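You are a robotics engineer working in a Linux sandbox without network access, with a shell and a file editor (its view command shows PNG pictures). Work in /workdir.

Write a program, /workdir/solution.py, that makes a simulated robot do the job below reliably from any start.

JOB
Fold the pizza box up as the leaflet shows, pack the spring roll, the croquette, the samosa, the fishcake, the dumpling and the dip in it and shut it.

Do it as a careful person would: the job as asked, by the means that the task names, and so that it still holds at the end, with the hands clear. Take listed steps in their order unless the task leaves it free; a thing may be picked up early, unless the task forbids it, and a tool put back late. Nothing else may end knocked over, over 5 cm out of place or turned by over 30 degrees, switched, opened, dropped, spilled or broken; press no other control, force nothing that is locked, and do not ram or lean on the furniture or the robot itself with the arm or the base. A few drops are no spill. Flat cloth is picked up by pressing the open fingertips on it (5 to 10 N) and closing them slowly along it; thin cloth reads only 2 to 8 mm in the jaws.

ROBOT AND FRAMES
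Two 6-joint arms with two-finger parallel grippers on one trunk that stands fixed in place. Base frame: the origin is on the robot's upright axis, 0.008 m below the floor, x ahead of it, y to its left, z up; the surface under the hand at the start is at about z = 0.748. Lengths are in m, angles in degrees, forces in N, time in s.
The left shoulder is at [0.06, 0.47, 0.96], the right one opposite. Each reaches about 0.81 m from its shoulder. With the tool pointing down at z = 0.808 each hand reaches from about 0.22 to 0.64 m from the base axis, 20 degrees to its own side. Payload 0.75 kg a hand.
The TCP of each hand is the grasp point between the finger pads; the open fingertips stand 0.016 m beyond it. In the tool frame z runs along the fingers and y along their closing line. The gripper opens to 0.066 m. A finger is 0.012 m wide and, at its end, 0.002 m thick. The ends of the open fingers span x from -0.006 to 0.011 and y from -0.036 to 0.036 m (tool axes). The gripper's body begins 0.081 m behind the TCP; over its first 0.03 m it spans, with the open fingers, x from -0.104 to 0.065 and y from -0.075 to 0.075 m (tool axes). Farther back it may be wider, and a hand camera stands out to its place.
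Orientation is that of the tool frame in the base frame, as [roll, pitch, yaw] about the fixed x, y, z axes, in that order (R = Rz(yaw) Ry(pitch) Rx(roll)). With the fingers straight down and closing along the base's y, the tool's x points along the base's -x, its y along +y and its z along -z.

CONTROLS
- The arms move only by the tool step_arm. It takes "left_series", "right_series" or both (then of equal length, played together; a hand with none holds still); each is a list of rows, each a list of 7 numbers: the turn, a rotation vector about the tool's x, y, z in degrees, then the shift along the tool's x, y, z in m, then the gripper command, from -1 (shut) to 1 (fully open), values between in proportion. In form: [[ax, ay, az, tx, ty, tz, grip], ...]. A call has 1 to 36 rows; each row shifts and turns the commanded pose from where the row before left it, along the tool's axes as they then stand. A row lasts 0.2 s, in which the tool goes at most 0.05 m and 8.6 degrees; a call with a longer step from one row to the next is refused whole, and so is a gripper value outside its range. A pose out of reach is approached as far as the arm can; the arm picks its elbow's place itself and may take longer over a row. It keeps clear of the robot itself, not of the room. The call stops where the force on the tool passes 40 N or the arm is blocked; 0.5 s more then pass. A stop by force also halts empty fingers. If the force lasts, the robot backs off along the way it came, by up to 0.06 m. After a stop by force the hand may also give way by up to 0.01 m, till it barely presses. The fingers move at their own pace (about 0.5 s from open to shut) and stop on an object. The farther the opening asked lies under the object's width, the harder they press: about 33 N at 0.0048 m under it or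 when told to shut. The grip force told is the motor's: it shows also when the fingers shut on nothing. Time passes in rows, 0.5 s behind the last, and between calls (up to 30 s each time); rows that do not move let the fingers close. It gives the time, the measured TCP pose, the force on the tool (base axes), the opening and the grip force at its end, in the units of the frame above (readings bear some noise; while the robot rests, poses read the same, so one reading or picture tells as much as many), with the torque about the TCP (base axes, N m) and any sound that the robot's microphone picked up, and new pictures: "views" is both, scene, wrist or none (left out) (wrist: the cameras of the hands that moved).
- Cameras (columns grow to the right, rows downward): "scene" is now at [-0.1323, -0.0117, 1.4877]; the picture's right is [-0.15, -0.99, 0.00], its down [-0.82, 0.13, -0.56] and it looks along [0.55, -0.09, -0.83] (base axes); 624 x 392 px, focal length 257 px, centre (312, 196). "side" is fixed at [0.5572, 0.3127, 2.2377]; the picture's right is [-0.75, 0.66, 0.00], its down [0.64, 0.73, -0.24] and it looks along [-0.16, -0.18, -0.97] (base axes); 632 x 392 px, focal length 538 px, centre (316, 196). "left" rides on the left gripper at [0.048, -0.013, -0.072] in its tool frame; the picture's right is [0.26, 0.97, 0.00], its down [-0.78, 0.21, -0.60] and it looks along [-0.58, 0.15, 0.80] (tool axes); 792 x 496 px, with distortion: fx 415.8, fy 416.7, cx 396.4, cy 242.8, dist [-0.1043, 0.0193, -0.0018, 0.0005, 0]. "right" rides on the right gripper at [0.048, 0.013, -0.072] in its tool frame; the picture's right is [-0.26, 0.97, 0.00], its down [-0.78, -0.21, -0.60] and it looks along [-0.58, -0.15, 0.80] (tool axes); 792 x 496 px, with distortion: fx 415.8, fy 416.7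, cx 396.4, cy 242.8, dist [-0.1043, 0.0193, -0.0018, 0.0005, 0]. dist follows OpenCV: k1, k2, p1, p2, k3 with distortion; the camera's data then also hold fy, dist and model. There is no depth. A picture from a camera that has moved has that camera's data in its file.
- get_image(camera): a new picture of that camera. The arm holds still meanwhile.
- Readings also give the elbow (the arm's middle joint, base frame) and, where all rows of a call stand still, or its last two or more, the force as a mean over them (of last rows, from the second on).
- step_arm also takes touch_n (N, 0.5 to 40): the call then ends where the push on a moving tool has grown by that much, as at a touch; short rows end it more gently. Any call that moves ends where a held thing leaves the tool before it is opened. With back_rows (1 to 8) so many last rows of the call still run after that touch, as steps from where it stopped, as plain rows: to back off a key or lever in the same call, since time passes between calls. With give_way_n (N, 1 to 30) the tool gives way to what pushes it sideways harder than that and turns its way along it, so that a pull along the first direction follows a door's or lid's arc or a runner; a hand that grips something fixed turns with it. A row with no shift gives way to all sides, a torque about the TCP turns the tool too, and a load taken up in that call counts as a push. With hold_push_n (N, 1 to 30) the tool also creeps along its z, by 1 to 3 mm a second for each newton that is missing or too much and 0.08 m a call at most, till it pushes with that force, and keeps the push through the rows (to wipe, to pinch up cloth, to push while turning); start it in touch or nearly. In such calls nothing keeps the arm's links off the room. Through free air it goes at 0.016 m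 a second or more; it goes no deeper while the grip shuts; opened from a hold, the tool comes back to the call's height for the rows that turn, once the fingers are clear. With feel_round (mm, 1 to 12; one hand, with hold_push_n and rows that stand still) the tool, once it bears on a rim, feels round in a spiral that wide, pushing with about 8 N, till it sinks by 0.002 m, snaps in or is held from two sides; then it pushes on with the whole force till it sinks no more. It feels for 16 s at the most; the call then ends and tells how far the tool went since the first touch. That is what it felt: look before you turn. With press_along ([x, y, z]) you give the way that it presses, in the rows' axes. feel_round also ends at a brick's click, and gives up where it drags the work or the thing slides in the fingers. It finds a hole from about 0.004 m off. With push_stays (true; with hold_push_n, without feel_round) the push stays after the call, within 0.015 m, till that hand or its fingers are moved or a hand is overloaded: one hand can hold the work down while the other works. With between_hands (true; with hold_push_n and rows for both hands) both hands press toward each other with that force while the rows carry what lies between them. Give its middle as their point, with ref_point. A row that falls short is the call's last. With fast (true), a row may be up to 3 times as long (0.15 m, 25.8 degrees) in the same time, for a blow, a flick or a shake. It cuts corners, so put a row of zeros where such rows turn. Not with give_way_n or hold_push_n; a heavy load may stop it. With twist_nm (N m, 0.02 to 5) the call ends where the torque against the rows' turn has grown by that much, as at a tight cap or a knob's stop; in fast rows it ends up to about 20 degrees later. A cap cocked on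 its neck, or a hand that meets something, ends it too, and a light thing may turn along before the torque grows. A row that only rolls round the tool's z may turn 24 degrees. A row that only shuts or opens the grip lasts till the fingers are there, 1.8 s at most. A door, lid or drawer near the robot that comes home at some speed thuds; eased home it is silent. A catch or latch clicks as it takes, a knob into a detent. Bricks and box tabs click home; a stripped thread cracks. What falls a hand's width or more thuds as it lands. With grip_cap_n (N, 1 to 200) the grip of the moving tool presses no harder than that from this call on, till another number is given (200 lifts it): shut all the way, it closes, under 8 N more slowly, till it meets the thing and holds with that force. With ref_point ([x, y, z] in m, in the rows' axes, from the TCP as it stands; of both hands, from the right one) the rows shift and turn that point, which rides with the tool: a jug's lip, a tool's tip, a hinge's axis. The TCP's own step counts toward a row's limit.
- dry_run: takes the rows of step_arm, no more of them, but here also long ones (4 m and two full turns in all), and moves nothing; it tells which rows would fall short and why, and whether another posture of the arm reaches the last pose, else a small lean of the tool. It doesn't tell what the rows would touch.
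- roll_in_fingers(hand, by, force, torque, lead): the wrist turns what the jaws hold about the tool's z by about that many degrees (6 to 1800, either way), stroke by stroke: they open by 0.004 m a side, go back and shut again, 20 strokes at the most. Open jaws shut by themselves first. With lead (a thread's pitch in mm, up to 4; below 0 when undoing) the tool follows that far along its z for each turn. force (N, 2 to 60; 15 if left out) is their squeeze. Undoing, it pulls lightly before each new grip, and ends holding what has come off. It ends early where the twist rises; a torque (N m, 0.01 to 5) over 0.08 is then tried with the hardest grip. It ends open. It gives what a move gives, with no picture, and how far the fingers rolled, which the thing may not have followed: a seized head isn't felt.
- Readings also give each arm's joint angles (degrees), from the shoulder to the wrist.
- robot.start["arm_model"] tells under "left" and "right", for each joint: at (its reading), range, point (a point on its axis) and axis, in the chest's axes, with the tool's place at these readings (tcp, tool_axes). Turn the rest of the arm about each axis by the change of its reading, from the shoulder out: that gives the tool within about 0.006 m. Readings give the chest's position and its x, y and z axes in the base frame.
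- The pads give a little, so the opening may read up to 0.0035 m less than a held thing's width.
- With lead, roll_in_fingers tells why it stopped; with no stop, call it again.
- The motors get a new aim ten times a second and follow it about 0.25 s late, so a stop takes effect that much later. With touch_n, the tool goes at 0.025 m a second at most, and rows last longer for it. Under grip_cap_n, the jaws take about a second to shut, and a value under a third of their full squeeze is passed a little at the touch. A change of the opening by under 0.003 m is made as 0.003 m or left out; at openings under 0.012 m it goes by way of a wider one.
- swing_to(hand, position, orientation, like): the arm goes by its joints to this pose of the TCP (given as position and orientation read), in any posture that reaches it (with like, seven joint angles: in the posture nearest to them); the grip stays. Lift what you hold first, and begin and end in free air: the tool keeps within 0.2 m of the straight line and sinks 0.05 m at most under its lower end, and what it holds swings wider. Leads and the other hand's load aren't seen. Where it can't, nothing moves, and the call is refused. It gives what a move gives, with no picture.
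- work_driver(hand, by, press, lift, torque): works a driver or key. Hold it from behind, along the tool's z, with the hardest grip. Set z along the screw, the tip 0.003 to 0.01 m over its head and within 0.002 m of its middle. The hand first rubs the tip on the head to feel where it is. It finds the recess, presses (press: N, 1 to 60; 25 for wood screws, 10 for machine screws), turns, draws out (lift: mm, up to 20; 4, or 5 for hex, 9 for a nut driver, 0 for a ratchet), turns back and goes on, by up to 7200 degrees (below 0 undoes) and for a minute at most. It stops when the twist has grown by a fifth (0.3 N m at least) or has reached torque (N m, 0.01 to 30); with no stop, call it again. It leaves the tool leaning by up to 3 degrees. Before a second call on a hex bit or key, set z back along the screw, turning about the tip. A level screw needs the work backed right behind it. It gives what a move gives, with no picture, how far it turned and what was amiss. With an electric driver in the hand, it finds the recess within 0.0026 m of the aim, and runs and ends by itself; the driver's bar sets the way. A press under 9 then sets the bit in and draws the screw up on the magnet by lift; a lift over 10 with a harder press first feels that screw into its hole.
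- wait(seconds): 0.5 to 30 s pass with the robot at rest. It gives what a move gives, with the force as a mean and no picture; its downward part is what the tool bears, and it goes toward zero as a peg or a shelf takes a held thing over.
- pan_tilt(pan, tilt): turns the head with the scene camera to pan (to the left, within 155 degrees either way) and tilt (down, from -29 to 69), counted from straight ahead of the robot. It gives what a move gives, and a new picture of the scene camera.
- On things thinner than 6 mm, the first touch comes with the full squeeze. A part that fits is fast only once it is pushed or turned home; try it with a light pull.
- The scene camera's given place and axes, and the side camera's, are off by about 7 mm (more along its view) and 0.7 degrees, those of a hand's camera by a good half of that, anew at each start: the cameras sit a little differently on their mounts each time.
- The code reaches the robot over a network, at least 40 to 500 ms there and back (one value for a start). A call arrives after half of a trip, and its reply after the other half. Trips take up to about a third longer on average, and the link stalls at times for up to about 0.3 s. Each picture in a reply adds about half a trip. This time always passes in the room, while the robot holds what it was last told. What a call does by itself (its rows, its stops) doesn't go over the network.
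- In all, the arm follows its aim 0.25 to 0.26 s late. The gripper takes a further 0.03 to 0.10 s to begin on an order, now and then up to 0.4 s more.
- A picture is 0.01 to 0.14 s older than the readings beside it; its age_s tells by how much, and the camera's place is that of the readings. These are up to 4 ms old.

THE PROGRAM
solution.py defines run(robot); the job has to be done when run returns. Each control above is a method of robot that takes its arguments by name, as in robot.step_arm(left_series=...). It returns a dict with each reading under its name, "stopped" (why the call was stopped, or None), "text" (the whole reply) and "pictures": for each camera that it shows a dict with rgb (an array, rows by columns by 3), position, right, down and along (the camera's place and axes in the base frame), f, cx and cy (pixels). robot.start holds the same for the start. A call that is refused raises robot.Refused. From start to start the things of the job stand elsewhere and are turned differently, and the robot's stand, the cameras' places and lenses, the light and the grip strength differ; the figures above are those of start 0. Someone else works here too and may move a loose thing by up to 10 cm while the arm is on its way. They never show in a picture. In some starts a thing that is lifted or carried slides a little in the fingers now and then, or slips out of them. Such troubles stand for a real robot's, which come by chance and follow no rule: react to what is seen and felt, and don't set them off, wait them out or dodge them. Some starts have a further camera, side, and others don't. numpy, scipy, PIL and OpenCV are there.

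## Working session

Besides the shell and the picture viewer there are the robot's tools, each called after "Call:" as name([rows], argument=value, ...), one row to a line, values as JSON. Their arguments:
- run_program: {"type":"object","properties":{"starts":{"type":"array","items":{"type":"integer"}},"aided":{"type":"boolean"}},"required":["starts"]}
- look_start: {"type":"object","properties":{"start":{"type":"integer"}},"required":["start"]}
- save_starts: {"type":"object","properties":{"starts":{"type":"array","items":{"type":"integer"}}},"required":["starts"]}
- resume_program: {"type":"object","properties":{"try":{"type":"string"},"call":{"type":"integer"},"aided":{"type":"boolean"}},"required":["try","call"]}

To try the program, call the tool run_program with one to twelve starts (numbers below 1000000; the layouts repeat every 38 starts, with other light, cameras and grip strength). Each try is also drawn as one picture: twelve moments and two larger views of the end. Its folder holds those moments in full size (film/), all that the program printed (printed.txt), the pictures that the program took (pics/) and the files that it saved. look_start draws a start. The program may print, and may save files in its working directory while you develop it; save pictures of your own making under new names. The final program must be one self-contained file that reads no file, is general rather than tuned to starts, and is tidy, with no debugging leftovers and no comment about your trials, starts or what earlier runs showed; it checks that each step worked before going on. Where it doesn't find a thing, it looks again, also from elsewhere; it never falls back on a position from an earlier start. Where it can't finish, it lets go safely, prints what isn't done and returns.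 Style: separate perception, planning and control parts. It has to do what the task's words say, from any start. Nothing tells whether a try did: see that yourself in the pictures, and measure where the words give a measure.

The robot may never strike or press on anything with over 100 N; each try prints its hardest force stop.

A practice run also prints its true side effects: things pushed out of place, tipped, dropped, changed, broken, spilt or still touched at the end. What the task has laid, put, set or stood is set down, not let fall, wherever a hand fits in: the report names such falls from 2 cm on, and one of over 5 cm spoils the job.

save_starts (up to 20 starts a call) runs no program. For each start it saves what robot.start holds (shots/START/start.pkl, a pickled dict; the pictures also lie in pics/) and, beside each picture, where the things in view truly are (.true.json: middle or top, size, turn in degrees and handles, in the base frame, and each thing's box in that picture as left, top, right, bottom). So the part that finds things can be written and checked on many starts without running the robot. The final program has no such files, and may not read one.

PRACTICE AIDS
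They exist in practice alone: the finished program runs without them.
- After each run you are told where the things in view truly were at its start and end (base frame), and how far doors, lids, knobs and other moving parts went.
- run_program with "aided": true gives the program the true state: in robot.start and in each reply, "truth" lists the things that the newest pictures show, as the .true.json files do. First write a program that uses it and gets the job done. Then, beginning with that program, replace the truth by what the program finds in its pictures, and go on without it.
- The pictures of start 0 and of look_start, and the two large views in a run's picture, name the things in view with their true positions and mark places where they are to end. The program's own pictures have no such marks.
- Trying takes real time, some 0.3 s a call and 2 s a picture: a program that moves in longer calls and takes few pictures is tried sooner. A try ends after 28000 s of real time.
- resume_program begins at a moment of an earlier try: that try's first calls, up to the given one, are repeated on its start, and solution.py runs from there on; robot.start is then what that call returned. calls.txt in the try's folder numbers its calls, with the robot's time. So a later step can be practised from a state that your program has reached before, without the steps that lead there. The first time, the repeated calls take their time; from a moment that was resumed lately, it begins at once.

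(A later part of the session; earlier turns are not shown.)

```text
truly, at the start (base frame, m): pizza box middle [0.423, 0.169, 0.738], turned -16.0 degrees; spring roll middle [0.334, -0.267, 0.759], turned -78.0 degrees; pizza box inside top [0.423, 0.171, 0.74], turned -16.0 degrees; croquette middle [0.407, -0.297, 0.76], turned -87.0 degrees; samosa middle [0.41, -0.21, 0.757], turned -72.0 degrees; fishcake middle [0.487, -0.292, 0.756], turned -82.0 degrees; dumpling middle [0.491, -0.206, 0.76], turned -90.0 degrees; dip middle [0.565, -0.236, 0.762], turned -67.0 degrees; pizza box left front ear middle [0.264, 0.077, 0.738], turned to -0.0 degrees (shut 90.0, open 0.0); pizza box wall top middle [0.378, 0.014, 0.738], turned to -0.0 degrees (shut 90.0, open 0.0); pizza box inner wall middle [0.37, -0.013, 0.738], turned to 0.0 degrees (shut 90.0, open 0.0); pizza box front wall middle [0.386, 0.042, 0.738], turned to -0.0 degrees (shut 90.0, open 0.0); chopping board middle [0.451, -0.251, 0.742], turned -82.0 degrees; pizza box left side middle [0.301, 0.205, 0.738], turned to 0.0 degrees (shut 90.0, open 0.0); pizza box right front ear middle [0.508, 0.006, 0.738], turned to -0.0 degrees (shut 90.0, open 0.0); pizza box right side middle [0.545, 0.133, 0.738], turned to 0.0 degrees (shut 90.0, open 0.0)
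truly, at the end (base frame, m): pizza box middle [0.298, 0.212, 0.738], turned -4.0 degrees; spring roll middle [0.334, -0.267, 0.759], turned -78.0 degrees; pizza box inside top [0.298, 0.214, 0.74], turned -4.0 degrees; croquette middle [0.407, -0.297, 0.76], turned -87.0 degrees; samosa middle [0.41, -0.21, 0.757], turned -72.0 degrees; fishcake middle [0.487, -0.292, 0.756], turned -82.0 degrees; dumpling middle [0.491, -0.206, 0.76], turned -90.0 degrees; dip middle [0.565, -0.236, 0.762], turned -67.0 degrees; pizza box left back ear middle [0.203, 0.352, 0.764], turned to 0.9 degrees (shut 90.0, open 0.0); pizza box lid middle [0.318, 0.471, 0.738], turned to 0.0 degrees (shut 90.0, open 0.0); pizza box back wall middle [0.308, 0.344, 0.738], turned to -0.0 degrees (shut 90.0, open 0.0); pizza box left lid wing middle [0.201, 0.483, 0.738], turned to 0.0 degrees (shut 90.0, open 0.0); pizza box right back ear middle [0.423, 0.335, 0.759], turned to 0.2 degrees (shut 90.0, open 0.0); pizza box right lid wing middle [0.435, 0.465, 0.738], turned to 0.2 degrees (shut 90.0, open 0.0); pizza box lid flap middle [0.327, 0.593, 0.738], turned to 0.0 degrees (shut 90.0, open 0.0); pizza box left side middle [0.193, 0.22, 0.764], turned to 81.9 degrees (shut 90.0, open 0.0)
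truly, parts that move: pizza box left front ear turns from 90 (shut) to 0 (open) degrees: -0 at the start, -6.1 to -0 on the way, -0.9 at the end; pizza box wall top turns from 90 (shut) to 0 (open) degrees: -0 at the start, -0 to 0.2 on the way, 0.1 at the end; pizza box inner wall turns from 90 (shut) to 0 (open) degrees: 0 at the start, -0.1 to 0 on the way, -0 at the end; pizza box front wall turns from 90 (shut) to 0 (open) degrees: -0 at the start, -0 to 0.7 on the way, 0 at the end; pizza box left side turns from 90 (shut) to 0 (open) degrees: 0 at the start, -0.1 to 138.5 on the way, 81.9 at the end; pizza box right front ear turns from 90 (shut) to 0 (open) degrees: -0 at the start, -0 to 40.6 on the way, 20.4 at the end; pizza box right side turns from 90 (shut) to 0 (open) degrees: 0 at the start, 0 to 94.8 on the way, 55.1 at the end; pizza box left back ear turns from 90 (shut) to 0 (open) degrees: 0 at the start, -6.6 to 41.6 on the way, 0.9 at the end
Trying to fold the sides up: the left arm was stopped in row 5 (left hand): the force on the tool passed its limit at 40 N (the readings are from after the stop); the commanded pose is now the measured one
Trying to fold the sides up: the left hand missed the card
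Trying to fold the sides up: the left hand missed the card
Trying to fold the sides up: the left hand missed the card
Trying to fold the sides up: the left hand missed the card
Trying to fold the sides up: the left hand missed the card

start 358: the program ran to its end; ended at 2059 s after 1064 calls; force stops 0; side effects: none; picture: runs/100_start358/film.png
truly, at the start (base frame, m): pizza box middle [0.314, 0.058, 0.735], turned 9.0 degrees; spring roll middle [0.47, -0.423, 0.756], turned 18.0 degrees; pizza box inside top [0.314, 0.06, 0.737], turned 9.0 degrees; croquette middle [0.493, -0.348, 0.757], turned 9.0 degrees; samosa middle [0.406, -0.354, 0.754], turned 24.0 degrees; fishcake middle [0.479, -0.269, 0.753], turned 14.0 degrees; dumpling middle [0.392, -0.274, 0.757], turned 6.0 degrees; dip middle [0.415, -0.197, 0.759], turned 29.0 degrees; pizza box right side middle [0.44, 0.078, 0.735], turned to 0.0 degrees (shut 90.0, open 0.0); pizza box front wall middle [0.335, -0.073, 0.735], turned to -0.0 degrees (shut 90.0, open 0.0); chopping board middle [0.442, -0.309, 0.739], turned 14.0 degrees; pizza box wall top middle [0.339, -0.101, 0.735], turned to -0.0 degrees (shut 90.0, open 0.0); pizza box right front ear middle [0.46, -0.053, 0.735], turned to -0.0 degrees (shut 90.0, open 0.0); pizza box inner wall middle [0.344, -0.129, 0.735], turned to 0.0 degrees (shut 90.0, open 0.0); pizza box left side middle [0.188, 0.038, 0.735], turned to 0.0 degrees (shut 90.0, open 0.0); pizza box back wall middle [0.294, 0.189, 0.735], turned to -0.0 degrees (shut 90.0, open 0.0)
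truly, at the end (base frame, m): pizza box middle [0.341, 0.081, 0.735], turned -1.0 degrees; spring roll middle [0.291, 0.119, 0.749], turned 95.0 degrees; pizza box inside top [0.341, 0.082, 0.737], turned -1.0 degrees; croquette middle [0.392, 0.098, 0.75], turned 83.0 degrees; samosa middle [0.349, 0.147, 0.747], turned -30.0 degrees; fishcake middle [0.331, 0.076, 0.746], turned 14.0 degrees; dumpling middle [0.377, 0.03, 0.75], turned 6.0 degrees; dip middle [0.3, 0.036, 0.752], turned 29.0 degrees; chopping board middle [0.442, -0.31, 0.739], turned 14.0 degrees; pizza box left back ear middle [0.269, 0.185, 0.761], turned to 89.7 degrees (shut 90.0, open 0.0); pizza box back wall middle [0.342, 0.188, 0.761], turned to 88.6 degrees (shut 90.0, open 0.0); pizza box right back ear middle [0.416, 0.182, 0.761], turned to 90.5 degrees (shut 90.0, open 0.0); pizza box lid middle [0.341, 0.087, 0.784], turned to 92.9 degrees (shut 90.0, open 0.0)
truly, parts that move: pizza box right side turns from 90 (shut) to 0 (open) degrees: 0 at the start, -0.1 to 140.1 on the way, 89.5 at the end; pizza box front wall turns from 90 (shut) to 0 (open) degrees: -0 at the start, -0.3 to 91.3 on the way, 89.4 at the end; pizza box wall top turns from 90 (shut) to 0 (open) degrees: -0 at the start, -0 to 98 on the way, 89.3 at the end; pizza box right front ear turns from 90 (shut) to 0 (open) degrees: -0 at the start, -11.5 to 156.6 on the way, 89.6 at the end; pizza box inner wall turns from 90 (shut) to 0 (open) degrees: 0 at the start, 0 to 106.9 on the way, 89.9 at the end; pizza box left side turns from 90 (shut) to 0 (open) degrees: 0 at the start, -0.6 to 138.1 on the way, 89.4 at the end; pizza box back wall turns from 90 (shut) to 0 (open) degrees: -0 at the start, -1 to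 90.6 on the way, 88.6 at the end; pizza box left front ear turns from 90 (shut) to 0 (open) degrees: -0 at the start, -5.4 to 157.9 on the way, 89.6 at the end
Trying to fold the sides up: the left hand missed the card
Trying to fold the sides up: the left hand missed the card
Trying to fold the sides up: the right hand missed the card
Trying to fold the lid flap in: the left hand missed the card

start 359: the program ran to its end; ended at 2072 s after 1097 calls; force stops 0; side effects: none; picture: runs/100_start359/film.png
truly, at the start (base frame, m): pizza box middle [0.384, 0.163, 0.744], turned -4.0 degrees; spring roll middle [0.343, -0.303, 0.765], turned -52.0 degrees; pizza box inside top [0.384, 0.165, 0.746], turned -4.0 degrees; croquette middle [0.422, -0.298, 0.766], turned -61.0 degrees; samosa middle [0.386, -0.219, 0.763], turned -46.0 degrees; fishcake middle [0.491, -0.257, 0.762], turned -56.0 degrees; dumpling middle [0.456, -0.179, 0.766], turned -64.0 degrees; dip middle [0.536, -0.172, 0.768], turned -41.0 degrees; pizza box front wall middle [0.374, 0.031, 0.744], turned to -0.0 degrees (shut 90.0, open 0.0); pizza box wall top middle [0.372, 0.003, 0.744], turned to -0.0 degrees (shut 90.0, open 0.0); chopping board middle [0.441, -0.237, 0.748], turned -56.0 degrees; pizza box left front ear middle [0.247, 0.041, 0.744], turned to -0.0 degrees (shut 90.0, open 0.0); pizza box inner wall middle [0.369, -0.026, 0.744], turned to 0.0 degrees (shut 90.0, open 0.0); pizza box left side middle [0.257, 0.173, 0.744], turned to 0.0 degrees (shut 90.0, open 0.0); pizza box right front ear middle [0.5, 0.021, 0.744], turned to -0.0 degrees (shut 90.0, open 0.0); pizza box right side middle [0.511, 0.153, 0.744], turned to 0.0 degrees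 (shut 90.0, open 0.0)
truly, at the end (base frame, m): pizza box middle [0.347, 0.072, 0.744], turned -1.0 degrees; spring roll middle [0.293, 0.106, 0.758], turned 93.0 degrees; croquette middle [0.396, 0.094, 0.759], turned -93.0 degrees; samosa middle [0.347, 0.134, 0.756], turned -27.0 degrees; fishcake middle [0.345, 0.068, 0.755], turned -56.0 degrees; dumpling middle [0.388, 0.027, 0.759], turned -66.0 degrees; dip middle [0.307, 0.027, 0.761], turned -41.0 degrees; pizza box left back ear middle [0.276, 0.176, 0.77], turned to 89.5 degrees (shut 90.0, open 0.0); pizza box back wall middle [0.349, 0.179, 0.77], turned to 88.3 degrees (shut 90.0, open 0.0); chopping board middle [0.441, -0.237, 0.748], turned -56.0 degrees; pizza box right back ear middle [0.422, 0.174, 0.77], turned to 89.6 degrees (shut 90.0, open 0.0); pizza box lid middle [0.347, 0.078, 0.795], turned to 92.1 degrees (shut 90.0, open 0.0)
truly, parts that move: pizza box front wall turns from 90 (shut) to 0 (open) degrees: -0 at the start, -0.5 to 91.3 on the way, 89.4 at the end; pizza box wall top turns from 90 (shut) to 0 (open) degrees: -0 at the start, -0.1 to 98.7 on the way, 89.5 at the end; pizza box left front ear turns from 90 (shut) to 0 (open) degrees: -0 at the start, -5.5 to 159.2 on the way, 89.6 at the end; pizza box inner wall turns from 90 (shut) to 0 (open) degrees: 0 at the start, 0 to 109.6 on the way, 89.7 at the end; pizza box left side turns from 90 (shut) to 0 (open) degrees: 0 at the start, -0.1 to 138.2 on the way, 89.9 at the end; pizza box right front ear turns from 90 (shut) to 0 (open) degrees: -0 at the start, -11.5 to 157.1 on the way, 89.6 at the end; pizza box right side turns from 90 (shut) to 0 (open) degrees: 0 at the start, -0.1 to 141.4 on the way, 89.3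 at the end; pizza box back wall turns from 90 (shut) to 0 (open) degrees: -0 at the start, -2.6 to 90.6 on the way, 88.3 at the end
Trying to fold the sides up: the left hand missed the card
Trying to fold the sides up: the left hand missed the card
Trying to fold the sides up: the left hand missed the card
Trying to fold the sides up: the left hand missed the card

start 360: the program ran to its end; ended at 2590 s after 1187 calls; force stops 1, the hardest at 40 N; side effects: none; picture: runs/100_start360/film.png
truly, at the start (base frame, m): pizza box middle [0.387, 0.289, 0.738], turned 5.0 degrees; spring roll middle [0.544, -0.065, 0.759], turned 99.0 degrees; pizza box inside top [0.387, 0.291, 0.74], turned 5.0 degrees; croquette middle [0.473, -0.032, 0.76], turned 90.0 degrees; samosa middle [0.467, -0.119, 0.757], turned 105.0 degrees; fishcake middle [0.393, -0.034, 0.756], turned 95.0 degrees; dumpling middle [0.386, -0.12, 0.76], turned 87.0 degrees; dip middle [0.312, -0.087, 0.762], turned 110.0 degrees; pizza box front wall middle [0.398, 0.157, 0.738], turned to -0.0 degrees (shut 90.0, open 0.0); pizza box right side middle [0.514, 0.3, 0.738], turned to 0.0 degrees (shut 90.0, open 0.0); pizza box wall top middle [0.401, 0.129, 0.738], turned to -0.0 degrees (shut 90.0, open 0.0); pizza box right front ear middle [0.525, 0.168, 0.738], turned to -0.0 degrees (shut 90.0, open 0.0); pizza box inner wall middle [0.403, 0.1, 0.738], turned to 0.0 degrees (shut 90.0, open 0.0); pizza box left side middle [0.26, 0.279, 0.738], turned to 0.0 degrees (shut 90.0, open 0.0); pizza box leaflet middle [0.681, 0.33, 0.869], turned -79.0 degrees; pizza box back wall middle [0.376, 0.421, 0.738], turned to -0.0 degrees (shut 90.0, open 0.0)
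truly, at the end (base frame, m): pizza box middle [0.378, 0.144, 0.738], turned -1.0 degrees; spring roll middle [0.328, 0.18, 0.752], turned 89.0 degrees; croquette middle [0.432, 0.165, 0.753], turned 91.0 degrees; samosa middle [0.388, 0.2, 0.75], turned -178.0 degrees; fishcake middle [0.379, 0.141, 0.749], turned 2.0 degrees; dumpling middle [0.417, 0.101, 0.753], turned 58.0 degrees; dip middle [0.336, 0.1, 0.755], turned 110.0 degrees; pizza box left back ear middle [0.307, 0.248, 0.764], turned to 89.5 degrees (shut 90.0, open 0.0); pizza box back wall middle [0.38, 0.251, 0.764], turned to 87.5 degrees (shut 90.0, open 0.0); pizza box right back ear middle [0.453, 0.246, 0.764], turned to 89.4 degrees (shut 90.0, open 0.0); pizza box lid middle [0.378, 0.151, 0.791], turned to 91.7 degrees (shut 90.0, open 0.0); pizza box left lid wing middle [0.282, 0.149, 0.77], turned to 93.2 degrees (shut 90.0, open 0.0); pizza box left side middle [0.277, 0.145, 0.764], turned to 90.1 degrees (shut 90.0, open 0.0); pizza box right lid wing middle [0.474, 0.146, 0.77], turned to 92.1 degrees (shut 90.0, open 0.0); pizza box right side middle [0.48, 0.142, 0.764], turned to 89.3 degrees (shut 90.0, open 0.0)
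truly, parts that move: pizza box front wall turns from 90 (shut) to 0 (open) degrees: -0 at the start, -2.6 to 91.2 on the way, 89.4 at the end; pizza box right side turns from 90 (shut) to 0 (open) degrees: 0 at the start, 0 to 138.2 on the way, 89.3 at the end; pizza box wall top turns from 90 (shut) to 0 (open) degrees: -0 at the start, -0.1 to 98.3 on the way, 89.1 at the end; pizza box right front ear turns from 90 (shut) to 0 (open) degrees: -0 at the start, -5.7 to 159.1 on the way, 89.6 at the end; pizza box inner wall turns from 90 (shut) to 0 (open) degrees: 0 at the start, -0.1 to 106.8 on the way, 90.1 at the end; pizza box left side turns from 90 (shut) to 0 (open) degrees: 0 at the start, -0.1 to 137.6 on the way, 90.1 at the end; pizza box back wall turns from 90 (shut) to 0 (open) degrees: -0 at the start, -0.9 to 90.6 on the way, 87.5 at the end; pizza box left front ear turns from 90 (shut) to 0 (open) degrees: -0 at the start, -4.6 to 158.6 on the way, 89.6 at the end
Trying to fold the sides up: the left arm was stopped in row 5 (left hand): the force on the tool passed its limit at 40 N (the readings are from after the stop); the commanded pose is now the measured one

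start 361: the program ran to its end; ended at 926 s after 562 calls; force stops 2, the hardest at 40 N; side effects: none; picture: runs/100_start361/film.png
truly, at the start (base frame, m): pizza box middle [0.362, 0.089, 0.741], turned -7.0 degrees; spring roll middle [0.694, -0.243, 0.762], turned 92.0 degrees; pizza box inside top [0.362, 0.091, 0.743], turned -7.0 degrees; croquette middle [0.627, -0.201, 0.763], turned 83.0 degrees; samosa middle [0.61, -0.286, 0.76], turned 98.0 degrees; fishcake middle [0.547, -0.193, 0.759], turned 88.0 degrees; dumpling middle [0.529, -0.278, 0.763], turned 80.0 degrees; dip middle [0.461, -0.235, 0.765], turned 103.0 degrees; pizza box inner wall middle [0.339, -0.099, 0.741], turned to 0.0 degrees (shut 90.0, open 0.0); pizza box wall top middle [0.343, -0.071, 0.741], turned to -0.0 degrees (shut 90.0, open 0.0); chopping board middle [0.576, -0.239, 0.745], turned 88.0 degrees; pizza box left side middle [0.236, 0.104, 0.741], turned to 0.0 degrees (shut 90.0, open 0.0); pizza box left front ear middle [0.22, -0.027, 0.741], turned to -0.0 degrees (shut 90.0, open 0.0); pizza box front wall middle [0.346, -0.042, 0.741], turned to -0.0 degrees (shut 90.0, open 0.0); pizza box right front ear middle [0.472, -0.058, 0.741], turned to -0.0 degrees (shut 90.0, open 0.0); pizza box left back ear middle [0.252, 0.235, 0.741], turned to 0.0 degrees (shut 90.0, open 0.0)
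truly, at the end (base frame, m): pizza box middle [0.431, 0.22, 0.741], turned -8.0 degrees; spring roll middle [0.694, -0.243, 0.762], turned 92.0 degrees; pizza box inside top [0.431, 0.222, 0.743], turned -8.0 degrees; croquette middle [0.627, -0.201, 0.763], turned 83.0 degrees; samosa middle [0.61, -0.286, 0.76], turned 98.0 degrees; fishcake middle [0.547, -0.194, 0.759], turned 88.0 degrees; dumpling middle [0.529, -0.278, 0.763], turned 80.0 degrees; dip middle [0.461, -0.236, 0.765], turned 103.0 degrees; pizza box left back ear middle [0.326, 0.366, 0.756], turned to 20.7 degrees (shut 90.0, open 0.0); pizza box left lid wing middle [0.351, 0.496, 0.741], turned to 0.3 degrees (shut 90.0, open 0.0); pizza box back wall middle [0.449, 0.351, 0.741], turned to -0.0 degrees (shut 90.0, open 0.0); pizza box lid middle [0.466, 0.477, 0.741], turned to 0.0 degrees (shut 90.0, open 0.0); pizza box left side middle [0.306, 0.237, 0.747], turned to 11.8 degrees (shut 90.0, open 0.0); pizza box lid flap middle [0.483, 0.598, 0.741], turned to 0.0 degrees (shut 90.0, open 0.0); pizza box right back ear middle [0.553, 0.336, 0.767], turned to -0.8 degrees (shut 90.0, open 0.0); pizza box right lid wing middle [0.583, 0.465, 0.741], turned to 0.1 degrees (shut 90.0, open 0.0)
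truly, parts that move: pizza box inner wall turns from 90 (shut) to 0 (open) degrees: 0 at the start, 0 to 0 on the way, 0 at the end; pizza box wall top turns from 90 (shut) to 0 (open) degrees: -0 at the start, -0 to 0.5 on the way, 0.4 at the end; pizza box left side turns from 90 (shut) to 0 (open) degrees: 0 at the start, -0.2 to 25.1 on the way, 11.8 at the end; pizza box left front ear turns from 90 (shut) to 0 (open) degrees: -0 at the start, -0 to 1.2 on the way, 1 at the end; pizza box front wall turns from 90 (shut) to 0 (open) degrees: -0 at the start, -0 to 0.4 on the way, 0.2 at the end; pizza box right front ear turns from 90 (shut) to 0 (open) degrees: -0 at the start, -8.8 to -0 on the way, -1 at the end; pizza box left back ear turns from 90 (shut) to 0 (open) degrees: 0 at the start, -0.1 to 40.8 on the way, 20.7 at the end; pizza box back wall turns from 90 (shut) to 0 (open) degrees: -0 at the start, -0.3 to -0 on the way, -0 at the end
Trying to fold the sides up: the left hand missed the card
Trying to fold the sides up: the left hand missed the card
Trying to fold the sides up: the left hand missed the card
Trying to fold the sides up: the left hand missed the card
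Trying to fold the sides up: the left arm was stopped in row 6 (left hand): the force on the tool passed its limit at 40 N (the readings are from after the stop); the commanded pose is now the measured one
Trying to fold the sides up: the left arm was stopped in row 6 (left hand): the force on the tool passed its limit at 40 N (the readings are from after the stop); the commanded pose is now the measured one

start 379: the program ran to its end; ended at 2023 s after 1097 calls; force stops 0; side effects: none; picture: runs/100_start379/film.png
truly, at the start (base frame, m): pizza box middle [0.361, 0.222, 0.748], turned -13.0 degrees; spring roll middle [0.528, -0.167, 0.769], turned 95.0 degrees; pizza box inside top [0.362, 0.223, 0.75], turned -13.0 degrees; croquette middle [0.459, -0.129, 0.77], turned 86.0 degrees; samosa middle [0.447, -0.215, 0.767], turned 101.0 degrees; fishcake middle [0.379, -0.126, 0.766], turned 91.0 degrees; dumpling middle [0.366, -0.211, 0.77], turned 83.0 degrees; dip middle [0.295, -0.173, 0.772], turned 106.0 degrees; pizza box wall top middle [0.326, 0.064, 0.748], turned to -0.0 degrees (shut 90.0, open 0.0); pizza box inner wall middle [0.32, 0.037, 0.748], turned to 0.0 degrees (shut 90.0, open 0.0); pizza box front wall middle [0.333, 0.093, 0.748], turned to -0.0 degrees (shut 90.0, open 0.0); chopping board middle [0.41, -0.17, 0.752], turned 91.0 degrees; pizza box left front ear middle [0.209, 0.12, 0.748], turned to -0.0 degrees (shut 90.0, open 0.0); pizza box right front ear middle [0.457, 0.065, 0.748], turned to -0.0 degrees (shut 90.0, open 0.0); pizza box left side middle [0.237, 0.249, 0.748], turned to 0.0 degrees (shut 90.0, open 0.0); pizza box right side middle [0.486, 0.194, 0.748], turned to 0.0 degrees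 (shut 90.0, open 0.0)
truly, at the end (base frame, m): pizza box middle [0.339, 0.135, 0.748], turned -8.0 degrees; spring roll middle [0.294, 0.177, 0.762], turned 81.0 degrees; croquette middle [0.392, 0.143, 0.763], turned 82.0 degrees; samosa middle [0.352, 0.187, 0.76], turned 174.0 degrees; fishcake middle [0.339, 0.126, 0.759], turned 83.0 degrees; dumpling middle [0.371, 0.081, 0.763], turned 74.0 degrees; dip middle [0.298, 0.094, 0.765], turned 99.0 degrees; pizza box left back ear middle [0.282, 0.248, 0.774], turned to 89.9 degrees (shut 90.0, open 0.0); pizza box back wall middle [0.355, 0.241, 0.774], turned to 87.5 degrees (shut 90.0, open 0.0); pizza box right back ear middle [0.427, 0.226, 0.774], turned to 89.9 degrees (shut 90.0, open 0.0); pizza box lid middle [0.34, 0.142, 0.8], turned to 92.1 degrees (shut 90.0, open 0.0); pizza box left lid wing middle [0.245, 0.152, 0.78], turned to 93.0 degrees (shut 90.0, open 0.0); pizza box left side middle [0.239, 0.15, 0.774], turned to 89.6 degrees (shut 90.0, open 0.0); chopping board middle [0.41, -0.17, 0.752], turned 91.0 degrees; pizza box right lid wing middle [0.435, 0.124, 0.78], turned to 92.2 degrees (shut 90.0, open 0.0); pizza box right side middle [0.44, 0.12, 0.774], turned to 89.5 degrees (shut 90.0, open 0.0)
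truly, parts that move: pizza box wall top turns from 90 (shut) to 0 (open) degrees: -0 at the start, -0.1 to 97.1 on the way, 90.5 at the end; pizza box inner wall turns from 90 (shut) to 0 (open) degrees: 0 at the start, 0 to 108.8 on the way, 88.7 at the end; pizza box front wall turns from 90 (shut) to 0 (open) degrees: -0 at the start, -3.3 to 91.3 on the way, 89.4 at the end; pizza box left front ear turns from 90 (shut) to 0 (open) degrees: -0 at the start, -5.3 to 157.5 on the way, 89.6 at the end; pizza box right front ear turns from 90 (shut) to 0 (open) degrees: -0 at the start, -5.7 to 159.8 on the way, 89.6 at the end; pizza box left side turns from 90 (shut) to 0 (open) degrees: 0 at the start, -0.1 to 137.9 on the way, 89.6 at the end; pizza box right side turns from 90 (shut) to 0 (open) degrees: 0 at the start, 0 to 138.2 on the way, 89.5 at the end; pizza box back wall turns from 90 (shut) to 0 (open) degrees: -0 at the start, -1.1 to 90.6 on the way, 87.5 at the end
Trying to fold the sides up: the left hand missed the card
Trying to fold the sides up: the left hand missed the card
```

```bash
cd /workdir && grep reseat runs/100_*/out.txt | head -60; ls runs | tail -15; wc -l src/*
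```

```text
runs/100_start342/out.txt:[299] reseat 13
runs/100_start342/out.txt:[354] reseat 9
runs/100_start342/out.txt:[385] reseat 9
runs/100_start342/out.txt:[436] reseat 7
runs/100_start342/out.txt:[464] reseat 8
runs/100_start342/out.txt:[469] reseated 3
runs/100_start342/out.txt:[486] reseat 8
runs/100_start342/out.txt:[515] reseat 9
runs/100_start343/out.txt:[205] reseat 6
runs/100_start343/out.txt:[212] reseated 7
runs/100_start344/out.txt:[471] reseat 11
runs/100_start344/out.txt:[522] reseat 8
runs/100_start344/out.txt:[526] reseated 1
runs/100_start345/out.txt:[184] reseat 12
runs/100_start345/out.txt:[191] reseated 7
runs/100_start345/out.txt:[369] reseat 7
runs/100_start345/out.txt:[397] reseat 11
runs/100_start345/out.txt:[426] reseat 13
runs/100_start345/out.txt:[480] reseat 11
runs/100_start345/out.txt:[509] reseat 11
runs/100_start345/out.txt:[539] reseat 9
runs/100_start345/out.txt:[545] reseated 2
runs/100_start346/out.txt:[224] reseat 11
runs/100_start346/out.txt:[252] reseat 14
runs/100_start346/out.txt:[304] reseat 10
runs/100_start346/out.txt:[332] reseat 14
runs/100_start346/out.txt:[387] reseat 8
runs/100_start346/out.txt:[394] reseated 6
runs/100_start346/out.txt:[576] reseat 10
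runs/100_start346/out.txt:[582] reseated 6
runs/100_start347/out.txt:[222] reseat 9
runs/100_start347/out.txt:[254] reseat 7
runs/100_start347/out.txt:[260] reseated 2
runs/100_start353/out.txt:[418] reseat 8
runs/100_start353/out.txt:[469] reseat 10
runs/100_start353/out.txt:[541] reseat 12
runs/100_start353/out.txt:[568] reseat 10
runs/100_start353/out.txt:[595] reseat 12
runs/100_start358/out.txt:[196] reseat 11
runs/100_start358/out.txt:[250] reseat 11
runs/100_start358/out.txt:[278] reseat 14
runs/100_start358/out.txt:[309] reseat 12
runs/100_start358/out.txt:[317] reseated 6
runs/100_start358/out.txt:[337] reseat 5
runs/100_start358/out.txt:[342] reseated 2
runs/100_start358/out.txt:[466] reseat 12
runs/100_start358/out.txt:[471] reseated 6
runs/100_start359/out.txt:[193] reseat 11
runs/100_start359/out.txt:[220] reseat 15
runs/100_start359/out.txt:[274] reseat 10
runs/100_start359/out.txt:[302] reseat 14
runs/100_start359/out.txt:[354] reseat 6
runs/100_start359/out.txt:[360] reseated 6
runs/100_start359/out.txt:[504] reseat 6
runs/100_start359/out.txt:[510] reseated 3
runs/100_start360/out.txt:[335] reseat 7
runs/100_start360/out.txt:[342] reseated 1
runs/100_start361/out.txt:[228] reseat 11
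runs/100_start361/out.txt:[259] reseat 15
runs/100_start361/out.txt:[315] reseat 8
097_start329
098_start329
099_start329
100_start342
100_start343
100_start344
100_start345
100_start346
100_start347
100_start353
100_start358
100_start359
100_start360
100_start361
100_start379
   168 src/a_geom.py
   256 src/b_model.py
   534 src/c_see.py
   524 src/d_plan.py
   102 src/d_zfood.py
   224 src/e_arm.py
   241 src/f_bench.py
   227 src/g_fold.py
    76 src/h_lid.py
   119 src/i_food.py
   106 src/j_shut.py
    36 src/y_run.py
   113 src/z_dev.py
  2726 total
```

```bash
cd /workdir && cat src/e_arm.py
```

```text
# ===========================================================================
# Control: the arms
# ===========================================================================

JOINT_STIFFNESS = np.array([80, 220, 200, 80, 100, 20])  # N m a radian
MOST_ROWS = 36
MOST_TRIM = 3  # degrees
FULL_SQUEEZE = 200  # as a cap, this leaves the jaws all their strength
EMPTY_GAP = 0.0008  # jaws that read less than this hold nothing


class Rig:
    """The robot's arms and cameras, and its newest readings."""

    def __init__(self, robot):
        self.robot, self.reply, self.calibration = robot, robot.start, Calibration()
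        self.arms = {side: Arm(self, side) for side in HANDS}
        self.clicks = 0

    def call(self, control, **arguments):
        try:
            reply = getattr(self.robot, control)(**arguments)
        except self.robot.Refused as refusal:
            raise Setback(f"the robot refused {control}: {refusal}") from refusal
        self.clicks += reply.get("heard", "").count("click")
        return reply

    def wait(self, seconds):
        self.reply = self.call("wait", seconds=seconds)

    def views(self, cameras):
        self.wait(0.5)
        return [View(self.reply | self.call("get_image", camera=camera), camera, self.calibration) for camera in cameras]


class Arm:
    """Moves the true fingertips of one soft arm, allowing for sag, friction and wanted forces."""

    def __init__(self, rig, side):
        self.rig, self.side = rig, side
        self.trim = np.zeros(6)  # what is left of the following error, learnt on the way
        self.heading = np.zeros(6)  # the way each joint last turned, from -1 to 1
        self.force, self.finger = np.zeros(3), 0
        self.gap_asked = FULL_GAP
        self.carrying = False  # whether it matters if a thing leaves the jaws
        self.stops = 0
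        self.goal = self.read()  # joint angles as they should read
        self.command = forward(side, self.goal + self.give(self.goal)[0]) @ inverse(TIP)
        if np.linalg.norm(step_of(DOWN @ self.command)[:3]) < 3:
            self.command[:3, :3] = DOWN[:3, :3]

    def read(self):
        return read_joints(self.rig.reply, self.side)

    @property
    def offsets(self):
        return self.rig.calibration.offsets[self.side]

    @property
    def joints(self):
        return self.goal + self.offsets

    @property
    def aim(self):
        return forward(self.side, self.joints)

    @property
    def hand(self):
        return forward(self.side, self.read() + self.offsets)

    @property
    def gap(self):
        return self.rig.reply[f"{self.side}_finger_gap"]

    @property
    def balls(self):
        return arm_balls(self.side, self.joints, self.gap)

    def fingertip(self, finger):
        return place(self.hand @ shift(y=finger * self.gap / 2))

    def finger_toward(self, direction):
        return np.sign(self.aim[:3, 1] @ direction)

    def give(self, q):
        """Lead that each joint needs against the arm's weight, and against its friction."""
        elbow, wrist, hand = arm_chain(self.side, q)
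        load = (8.7 * elbow + 8.9 * wrist + 2.9 * place(hand) - 20.5 * SHOULDER[self.side]) @ turn(Z, q[0])[:3, 0]
        return np.array([0, 0.4 - 0.24 * load, -0.3, 0, 0, 0]), np.array([0.33, 0.11 * abs(load), 0.42, 0.05, 0.07, 0.3])

    def rows_to(self, q):
        """Rows that bring the read joint angles to q while the fingertips exert the present force."""
        self.heading = np.clip(self.heading + (q - self.goal) / 0.25, -1, 1)
        self.goal = q
        sag, friction = self.give(q)
        lead = friction * self.heading
        if self.force.any():
            points = place(forward(self.side, q + np.eye(7, 6) / 100) @ shift(y=self.finger * self.gap / 2))
            push = np.degrees((points[:6] - points[6]) @ self.force / np.radians(0.01) / JOINT_STIFFNESS)
            lead = push + np.where(lead * push < 0, lead * np.exp(-(push / friction) ** 2), lead)
        rows, ahead = [], np.minimum(q + sag + lead + self.trim, JOINT_STOPS)
        for pose in between(self.command, forward(self.side, ahead) @ inverse(TIP), 0.049, 8.5):
            rows.append([*step_of(inverse(self.command) @ pose).tolist(), 2 * self.gap_asked / FULL_GAP - 1])
            self.command = pose
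        return rows

    def follow(self, path, gap=None, squeeze=None, push=None, finger=None):
        """Goes through true joint angles.

        The jaws go to the gap with the squeeze (N) at most. The push (N, base axes) is built up on the way,
        at the finger on that side of the tool's y axis or, with 0, at both. What is left out stays as it was.
        """
        self.gap_asked = self.gap_asked if gap is None else float(np.clip(gap, 0, FULL_GAP))
        self.finger = self.finger if finger is None else finger
        options = {} if squeeze is None else {"grip_cap_n": float(squeeze)}
        steps = list(zip(path, np.linspace(self.force, self.force if push is None else push, len(path) + 1)[1:]))
        while steps:
            rows, sources, start = [], [], self.command
            for i, (q, self.force) in enumerate(steps):
                rows += self.rows_to(q - self.offsets)
                sources += [i] * (len(rows) - len(sources))
                if len(rows) > MOST_ROWS - 4:
                    break
            self.rig.reply = reply = self.rig.call("step_arm", **{f"{self.side}_series": rows}, **options)
            trouble = reply["stopped"]
            if not trouble:
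                steps = steps[sources[self.rows_run(start, rows) - 1] + 1:]
                continue
            self.take_stock()
            if self.carrying or "left the tool" not in trouble:
                self.force, self.stops = np.zeros(3), self.stops + 1
                raise Setback(f"the {self.side} arm was {trouble}")
            steps = steps[sources[min(int(re.search(r"row (\d+)", trouble)[1]), len(rows)) - 1]:]

    def rows_run(self, start, rows):
        """How many rows were run: one that falls short is its call's last, and the command stays where it got to."""
        note = self.rig.reply.get(f"{self.side} hand out of reach, approached as far as the arm can", "")
        shortfall = re.search(r"row (\d+):.*? short by ([\d.]+) m and ([\d.]+) degrees", note)
        if not shortfall:
            return len(rows)
        *whole, last = np.array(rows)[:int(shortfall[1]), :6]
        length = np.linalg.norm(last[3:]) + np.linalg.norm(last[:3]) / 1000
        missing = float(shortfall[2]) + float(shortfall[3]) / 1000
        self.command = reduce(np.matmul, map(step_pose, [*whole, last * max(1 - missing / (length + 1e-9), 0)]), start)
        return len(whole) + 1

    def take_stock(self):
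        """At a stop the robot commands the pose that it measures, from which the shoulder then sags."""
        self.goal = self.read()
        self.command = forward(self.side, self.goal + self.give(self.goal)[0] * (0, 0.68, 0, 0, 0, 0)) @ inverse(TIP)
        self.trim = np.zeros(6)

    def take_bearings(self):
        """Learns the following error in free air. One that is too large for sag means that a command was cut short."""
        self.trim += self.goal - self.read()
        if abs(self.trim).max() > MOST_TRIM:
            sag, friction = self.give(self.read())
            self.command = forward(self.side, self.read() + sag + friction * self.heading) @ inverse(TIP)
            self.trim = np.zeros(6)

    def move(self, *poses, metres=0.02, degrees=5, **options):
        """Goes straight from pose to pose, by at most the given metres and degrees a row."""
        steps = [step for pair in zip((self.aim, *poses), poses) for step in between(*pair, metres, degrees)]
        path = joints_for(self.side, np.array(steps))
        if joint_margin(path - self.offsets).min() < -4:
            raise Setback(f"a pose is out of the {self.side} arm's reach")
        self.follow(path, **options)

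    def back_off(self, distance, **options):
        self.move(self.aim @ shift(z=-distance), **options)

    def stay(self, rows=3, **options):
        self.follow([self.joints] * rows, **options)

    @property
    def lag(self):
        return np.linalg.norm(place(self.hand) - place(self.aim))

    def is_held_up(self, by):
        return place(self.hand)[2] > place(self.aim)[2] + by

    def settle(self, within=0.0015):
        """Takes up the following error, unless the hand turns out to rest on something."""
        trim, first_lag = self.trim, self.lag
        for _ in range(4):
            if self.lag < within:
                return
            lag = self.goal - self.read()
            self.trim = np.clip(self.trim + lag * [0.8, 0.8, 0.8, 0.5, 0.5, 0.5], -MOST_TRIM, MOST_TRIM)
            self.heading = np.clip(self.heading + lag / 0.15, -1, 1)
            self.stay(1)
        if self.lag > max(0.75 * first_lag, 0.003):
            dbg('blocked settle',mm(first_lag),mm(self.lag)) #DBG
            self.trim = trim

    def press(self, push, finger=0):
        """Builds up a push on what the fingertips touch, at the depth where they are found to bear."""
        self.stay(push=0.4 * push, finger=finger)
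        short = (self.fingertip(finger) - place(self.aim @ shift(y=finger * self.gap / 2))) @ unit(push)
        self.move(*[shift(*short * unit(push)) @ self.aim] * 3, push=push)
        missing = (push + self.rig.reply[f"{self.side}_wrist_force"]) @ unit(push)
        if missing > 3:
            self.stay(push=push + missing * unit(push))

    def shut(self, squeeze):
        """Closes the jaws till they come to rest."""
        for _ in range(6):
            before = self.gap
            self.stay(4, gap=0, squeeze=squeeze)
            if self.gap < CARD or self.gap > before - 0.0005:
                return

    def grip_card(self):
        self.shut(FULL_SQUEEZE)
        if not EMPTY_GAP < self.gap < 0.012:
            raise Setback(f"the {self.side} hand missed the card")

    def let_go(self, gap):
        """Stops pushing before the jaws open, so that the fingers neither jump nor drag."""
        if self.force.any():
            self.move(*[shift(z=0.003) @ self.aim] * 2, push=0)
        self.stay(gap=gap)
```

```bash
cd /workdir && cat src/f_bench.py
```

```text
# ===========================================================================
# Control: looking, travelling, holding and moving the box
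# ===========================================================================

class Bench:
    """The robot at the table, with what it knows of the things there."""

    def __init__(self, robot):
        self.rig = Rig(robot)
        self.arms = self.rig.arms
        self.world = self.planner = None
        self.held = None  # the way in which a hand now holds the box still
        self.seen_at = None  # the readings at the last look
        self.doubt = {}  # for the creases that were worked since that look, the ranges in which their angles lie
        self.surveys = 0

    @property
    def box(self):
        return self.world.box

    def expect(self, angles):
        self.world.box = self.box.folded(angles)

    def survey(self):
        """Finds the things from high up, then calibrates arms and cameras on close views of them."""
        views = self.high_views()
        fingers = {side: match_fingers([view for view in views if view.camera == side]) for side in HANDS}
        for view in views:
            view.hidden = view.robot_mask()
        learn_table_colour(views)
        world = find_things(views, TABLE_GUESS)
        learn_table_colour(views, world)
        world = calibrate(views, fingers, world, (40, 30, 20, 10))
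        world = calibrate(views, fingers, find_things(views, world.table_height), (15, 10, 6))
        for name in "board", "leaflet":
            dbg('share',name,'%.2f'%outline_share(views, world, name),'%.2f'%SCORES[name]) #DBG
            if outline_share(views, world, name) < 0.45:
                raise Setback(f"the {name} was not seen clearly")
        self.adopt(world)
        self.adopt(calibrate(views + self.close_views(), fingers, self.world, (30, 15, 8, 5)))
        learn_table_colour(views, self.world)
        self.world.table_map = map_table(views, self.world)
        self.world.foods = find_foods([view for view in views if view.camera != "left"], FOODS, place(self.world.board),
                                      0.16, self.world.table_height + BOARD_HEIGHT)
        surveyed = self.box.frame
        self.look(self.arms["left"])
        if not is_near(surveyed, self.box.frame, 0.012, 4):
            raise Setback("the blank does not lie where it was first seen")

    def high_views(self):
        """Views over the whole table, each time from somewhat other places."""
        views = []
        for side in reversed(HANDS):
            arm = self.arms[side]
            self.rig.calibration.offsets[side] = np.zeros(6)
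            for q in joints_for(side, survey_poses(side, self.surveys)):
                arm.follow(joint_line(arm.joints, q), gap=FULL_GAP)
                views += self.rig.views([side])
        self.surveys += 1
        return views + self.rig.views(["scene"])

    def close_views(self):
        views = []
        targets = [place(self.world.board), *apply(self.box.frame, [(x, y, 0) for x in (-0.07, 0.07) for y in (-0.13, 0.15)])]
        for side, arm in self.arms.items():
            stances = self.planner.viewpoints(side, targets[side == "left":], 0.22)
            for q in sorted(most_varied(stances, [arm.joints], 5), key=lambda q: -q[5] * SIGN[side]):
                self.travel(arm, forward(side, q))
                views += self.rig.views([side])
            self.rest(arm)
        return views

    def adopt(self, world):
        self.world, self.planner = world, Planner(world, self.rig.calibration)

    def travel(self, arm, pose, gap=None):
        route = self.planner.route(arm.side, arm.joints, joints_for(arm.side, pose), max(arm.gap, gap or 0),
                                   self.arms[OTHER[arm.side]].balls)
        arm.follow(route, gap=gap)
        arm.take_bearings()

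    def rest(self, arm):
        pose = self.planner.rest_pose(arm.side)
        if np.linalg.norm(place(pose) - place(arm.aim)) > 0.005:
            self.travel(arm, pose, FULL_GAP)

    def rest_arms(self):
        for arm in self.arms.values() if self.world else ():
            self.rest(arm)

    def look(self, arm, roam=True):
        """Finds the box anew, and the angles of the creases in doubt; if need be, the arm looks from elsewhere."""
        views, stances = self.rig.views([arm.side, OTHER[arm.side], "scene"]), [arm.joints]
        while True:
            try:
                self.world.update_box(track_box(views, self.world, self.doubt))
                self.seen_at, self.doubt = self.rig.reply, {}
                return
            except Setback:
                targets = [place(self.box.crease(name, 0)) for name in self.doubt] or [place(self.box.frame)]
                fresh = most_varied(self.planner.viewpoints(arm.side, targets, 0.28), stances, 1)
                if not roam or not fresh or len(stances) > 3:
                    raise
            stances += fresh
            self.travel(arm, forward(arm.side, stances[-1]), FULL_GAP)
            views = self.rig.views([arm.side, "scene"]) + [view for view in views if view.camera in HANDS]

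    def glance(self, arm):
        """Finds the box's place anew, if that can be done from where the hands are."""
        with suppress(Setback):
            self.world.update_box(track_box(self.rig.views([arm.side, "scene"]), self.world, {}))

    def stand_back(self, arm):
        """Rests the arms and looks. Rough angles from the head camera first let them find their way round the box."""
        self.world.box = search_angles(self.rig.views(["scene"]), self.box, self.doubt)
        self.rest(arm)
        if self.held is None:
            self.rest_arms()
        self.look(arm)

    def let_go(self):
        """Both hands stop pushing, open a little and draw back from whatever they touch; the one that holds goes last."""
        for arm in sorted(self.arms.values(), key=lambda arm: arm.force.any()):
            with suppress(Setback):
                arm.let_go(arm.gap + 0.02 * (arm.gap > EMPTY_GAP))
                if self.world and place(arm.aim)[2] < self.world.table_height + 0.27:
                    arm.back_off(0.03)
                    arm.back_off(0.04)
        self.held = None

    def hover(self, way):
        """Brings a hand to the start of a way and looks from there; tells whether the box was where it was expected."""
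        arm, expected = self.arms[way.side], self.box.frame @ way.keys[0]
        if self.seen_at is not self.rig.reply or not is_near(arm.aim, expected):
            self.travel(arm, expected, way.gap)
            self.look(arm)
            if not is_near(self.box.frame @ way.keys[0], expected):
                return False
            if not is_near(arm.aim, expected):
                self.travel(arm, expected, way.gap)
        return True

    def get_ready(self, task):
        """Brings the box to where the task can be done and the hands to their starts; gives the option chosen."""
        least = EASILY
        for _ in range(6):
            option = self.planner.choose(task, self.held, least)
            if option is None:
                self.move_box([task, *folds_left(self.box)])
                least = BARELY
                continue
            work, hold = option[0], next((way for way in option if way.press), None)
            if hold is not self.held:
                self.release_hold()
            if hold is None:
                self.rest(self.arms[OTHER[work.side]])
            if (hold is self.held or self.take_hold(hold)) and self.hover(work):
                return option
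        raise Setback("the box could not be brought to a place where the hands can work on it")

    def take_hold(self, way):
        arm = self.arms[way.side]
        self.rest(self.arms[OTHER[way.side]])
        if not self.hover(way):
            return False
        start, pose = self.box.frame @ way.keys[:2]
        arm.move(start, pose @ shift(z=-0.008), gap=way.gap)
        arm.settle(0.002)
        arm.move(pose, metres=0.004)
        if way.gap < FULL_GAP:
            arm.shut(FULL_SQUEEZE)
        arm.press(-way.press * Z)
        self.held = way
        return True

    def release_hold(self):
        if self.held:
            way, self.held = self.held, None
            arm = self.arms[way.side]
            arm.let_go(way.gap)
            arm.move(arm.aim @ inverse(way.keys[1]) @ way.keys[0])

    def slip_under(self, arm, path, hinge, degrees):
        """The holding hand tips the box about a line across it, so that the other one gets under an edge that lay flat."""
        holder, axis = self.arms[self.held.side], self.box.frame @ shift(y=hinge)
        level = holder.aim
        arm.move(shift(z=0.008) @ path[0], gap=0, squeeze=10)
        arm.settle()
        holder.stay(2, push=0)
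        holder.move(*[axis @ turn(X, degrees) @ inverse(axis) @ level] * 3, metres=0.005, degrees=1.5)
        snap(holder.side,'scene') #DBG
        arm.move(*path, metres=0.005)
        snap(arm.side,'scene') #DBG
        holder.move(level, metres=0.005, degrees=1.5)
        holder.press(-self.held.press * Z)

    def grip_side(self, way, radius):
        """Grips a side from above; where it leans out, the closing jaws stand it up."""
        arm, name = self.arms[way.side], way.pose.args[0]
        outward = self.box.crease(name, self.box.angles[name])[:3, 0] * (1, 1, 0) * (WALL_HEIGHT + radius) / 2
        above, astride = shift(*outward) @ way.pose(self.box, 90, radius, [0.075 - radius, 0])
        arm.move(above, above, gap=0.04 + np.linalg.norm(outward))
        arm.move(astride)
        arm.settle(0.002)
        arm.move(way.pose(self.box, 90, radius), metres=0.005, gap=0, squeeze=15)
        arm.grip_card()
        if arm.is_held_up(0.0035):  # the rising side has taken the hand along
            dbg('reseat',mm(arm.lag)) #DBG
            arm.stay(gap=0.012)
            arm.settle(0.002)
            arm.grip_card()
            dbg('reseated',mm(arm.lag)) #DBG

    def move_box(self, tasks):
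        """Slides the box to a place that suits the tasks: by a side if one stands, else by pressing on the blank."""
        self.release_hold()
        sides = standing_sides(self.box)
        way, path = self.planner.find_move(tasks)
        if is_near(path[0], path[-1], 0.006, 2):
            return
        arm = self.arms[way.side]
        self.rest(self.arms[OTHER[way.side]])
        if not self.hover(way):
            return
        self.doubt = {name: (20, 100) for name in sides if self.box.angles["front wall"] < 70}
        if sides:
            self.grip_side(way, 0.025)
        else:
            arm.move(way.pose(self.box, 0.07, 0.012, 0), gap=way.gap)
            arm.move(way.pose(self.box, 0.07, CARD / 2, 0), metres=0.004)
            arm.press(-6 * Z)
        grip = inverse(self.box.frame) @ arm.aim
        arm.move(*path[1:] @ grip, metres=0.01, degrees=2.5)
        self.world.update_box(self.box.placed(path[-1]))
        if sides:
            arm.settle(0.002)
        arm.let_go(max(arm.gap, 0.03))
        arm.move(path[-1] @ way.keys[0])
        self.look(arm)
```

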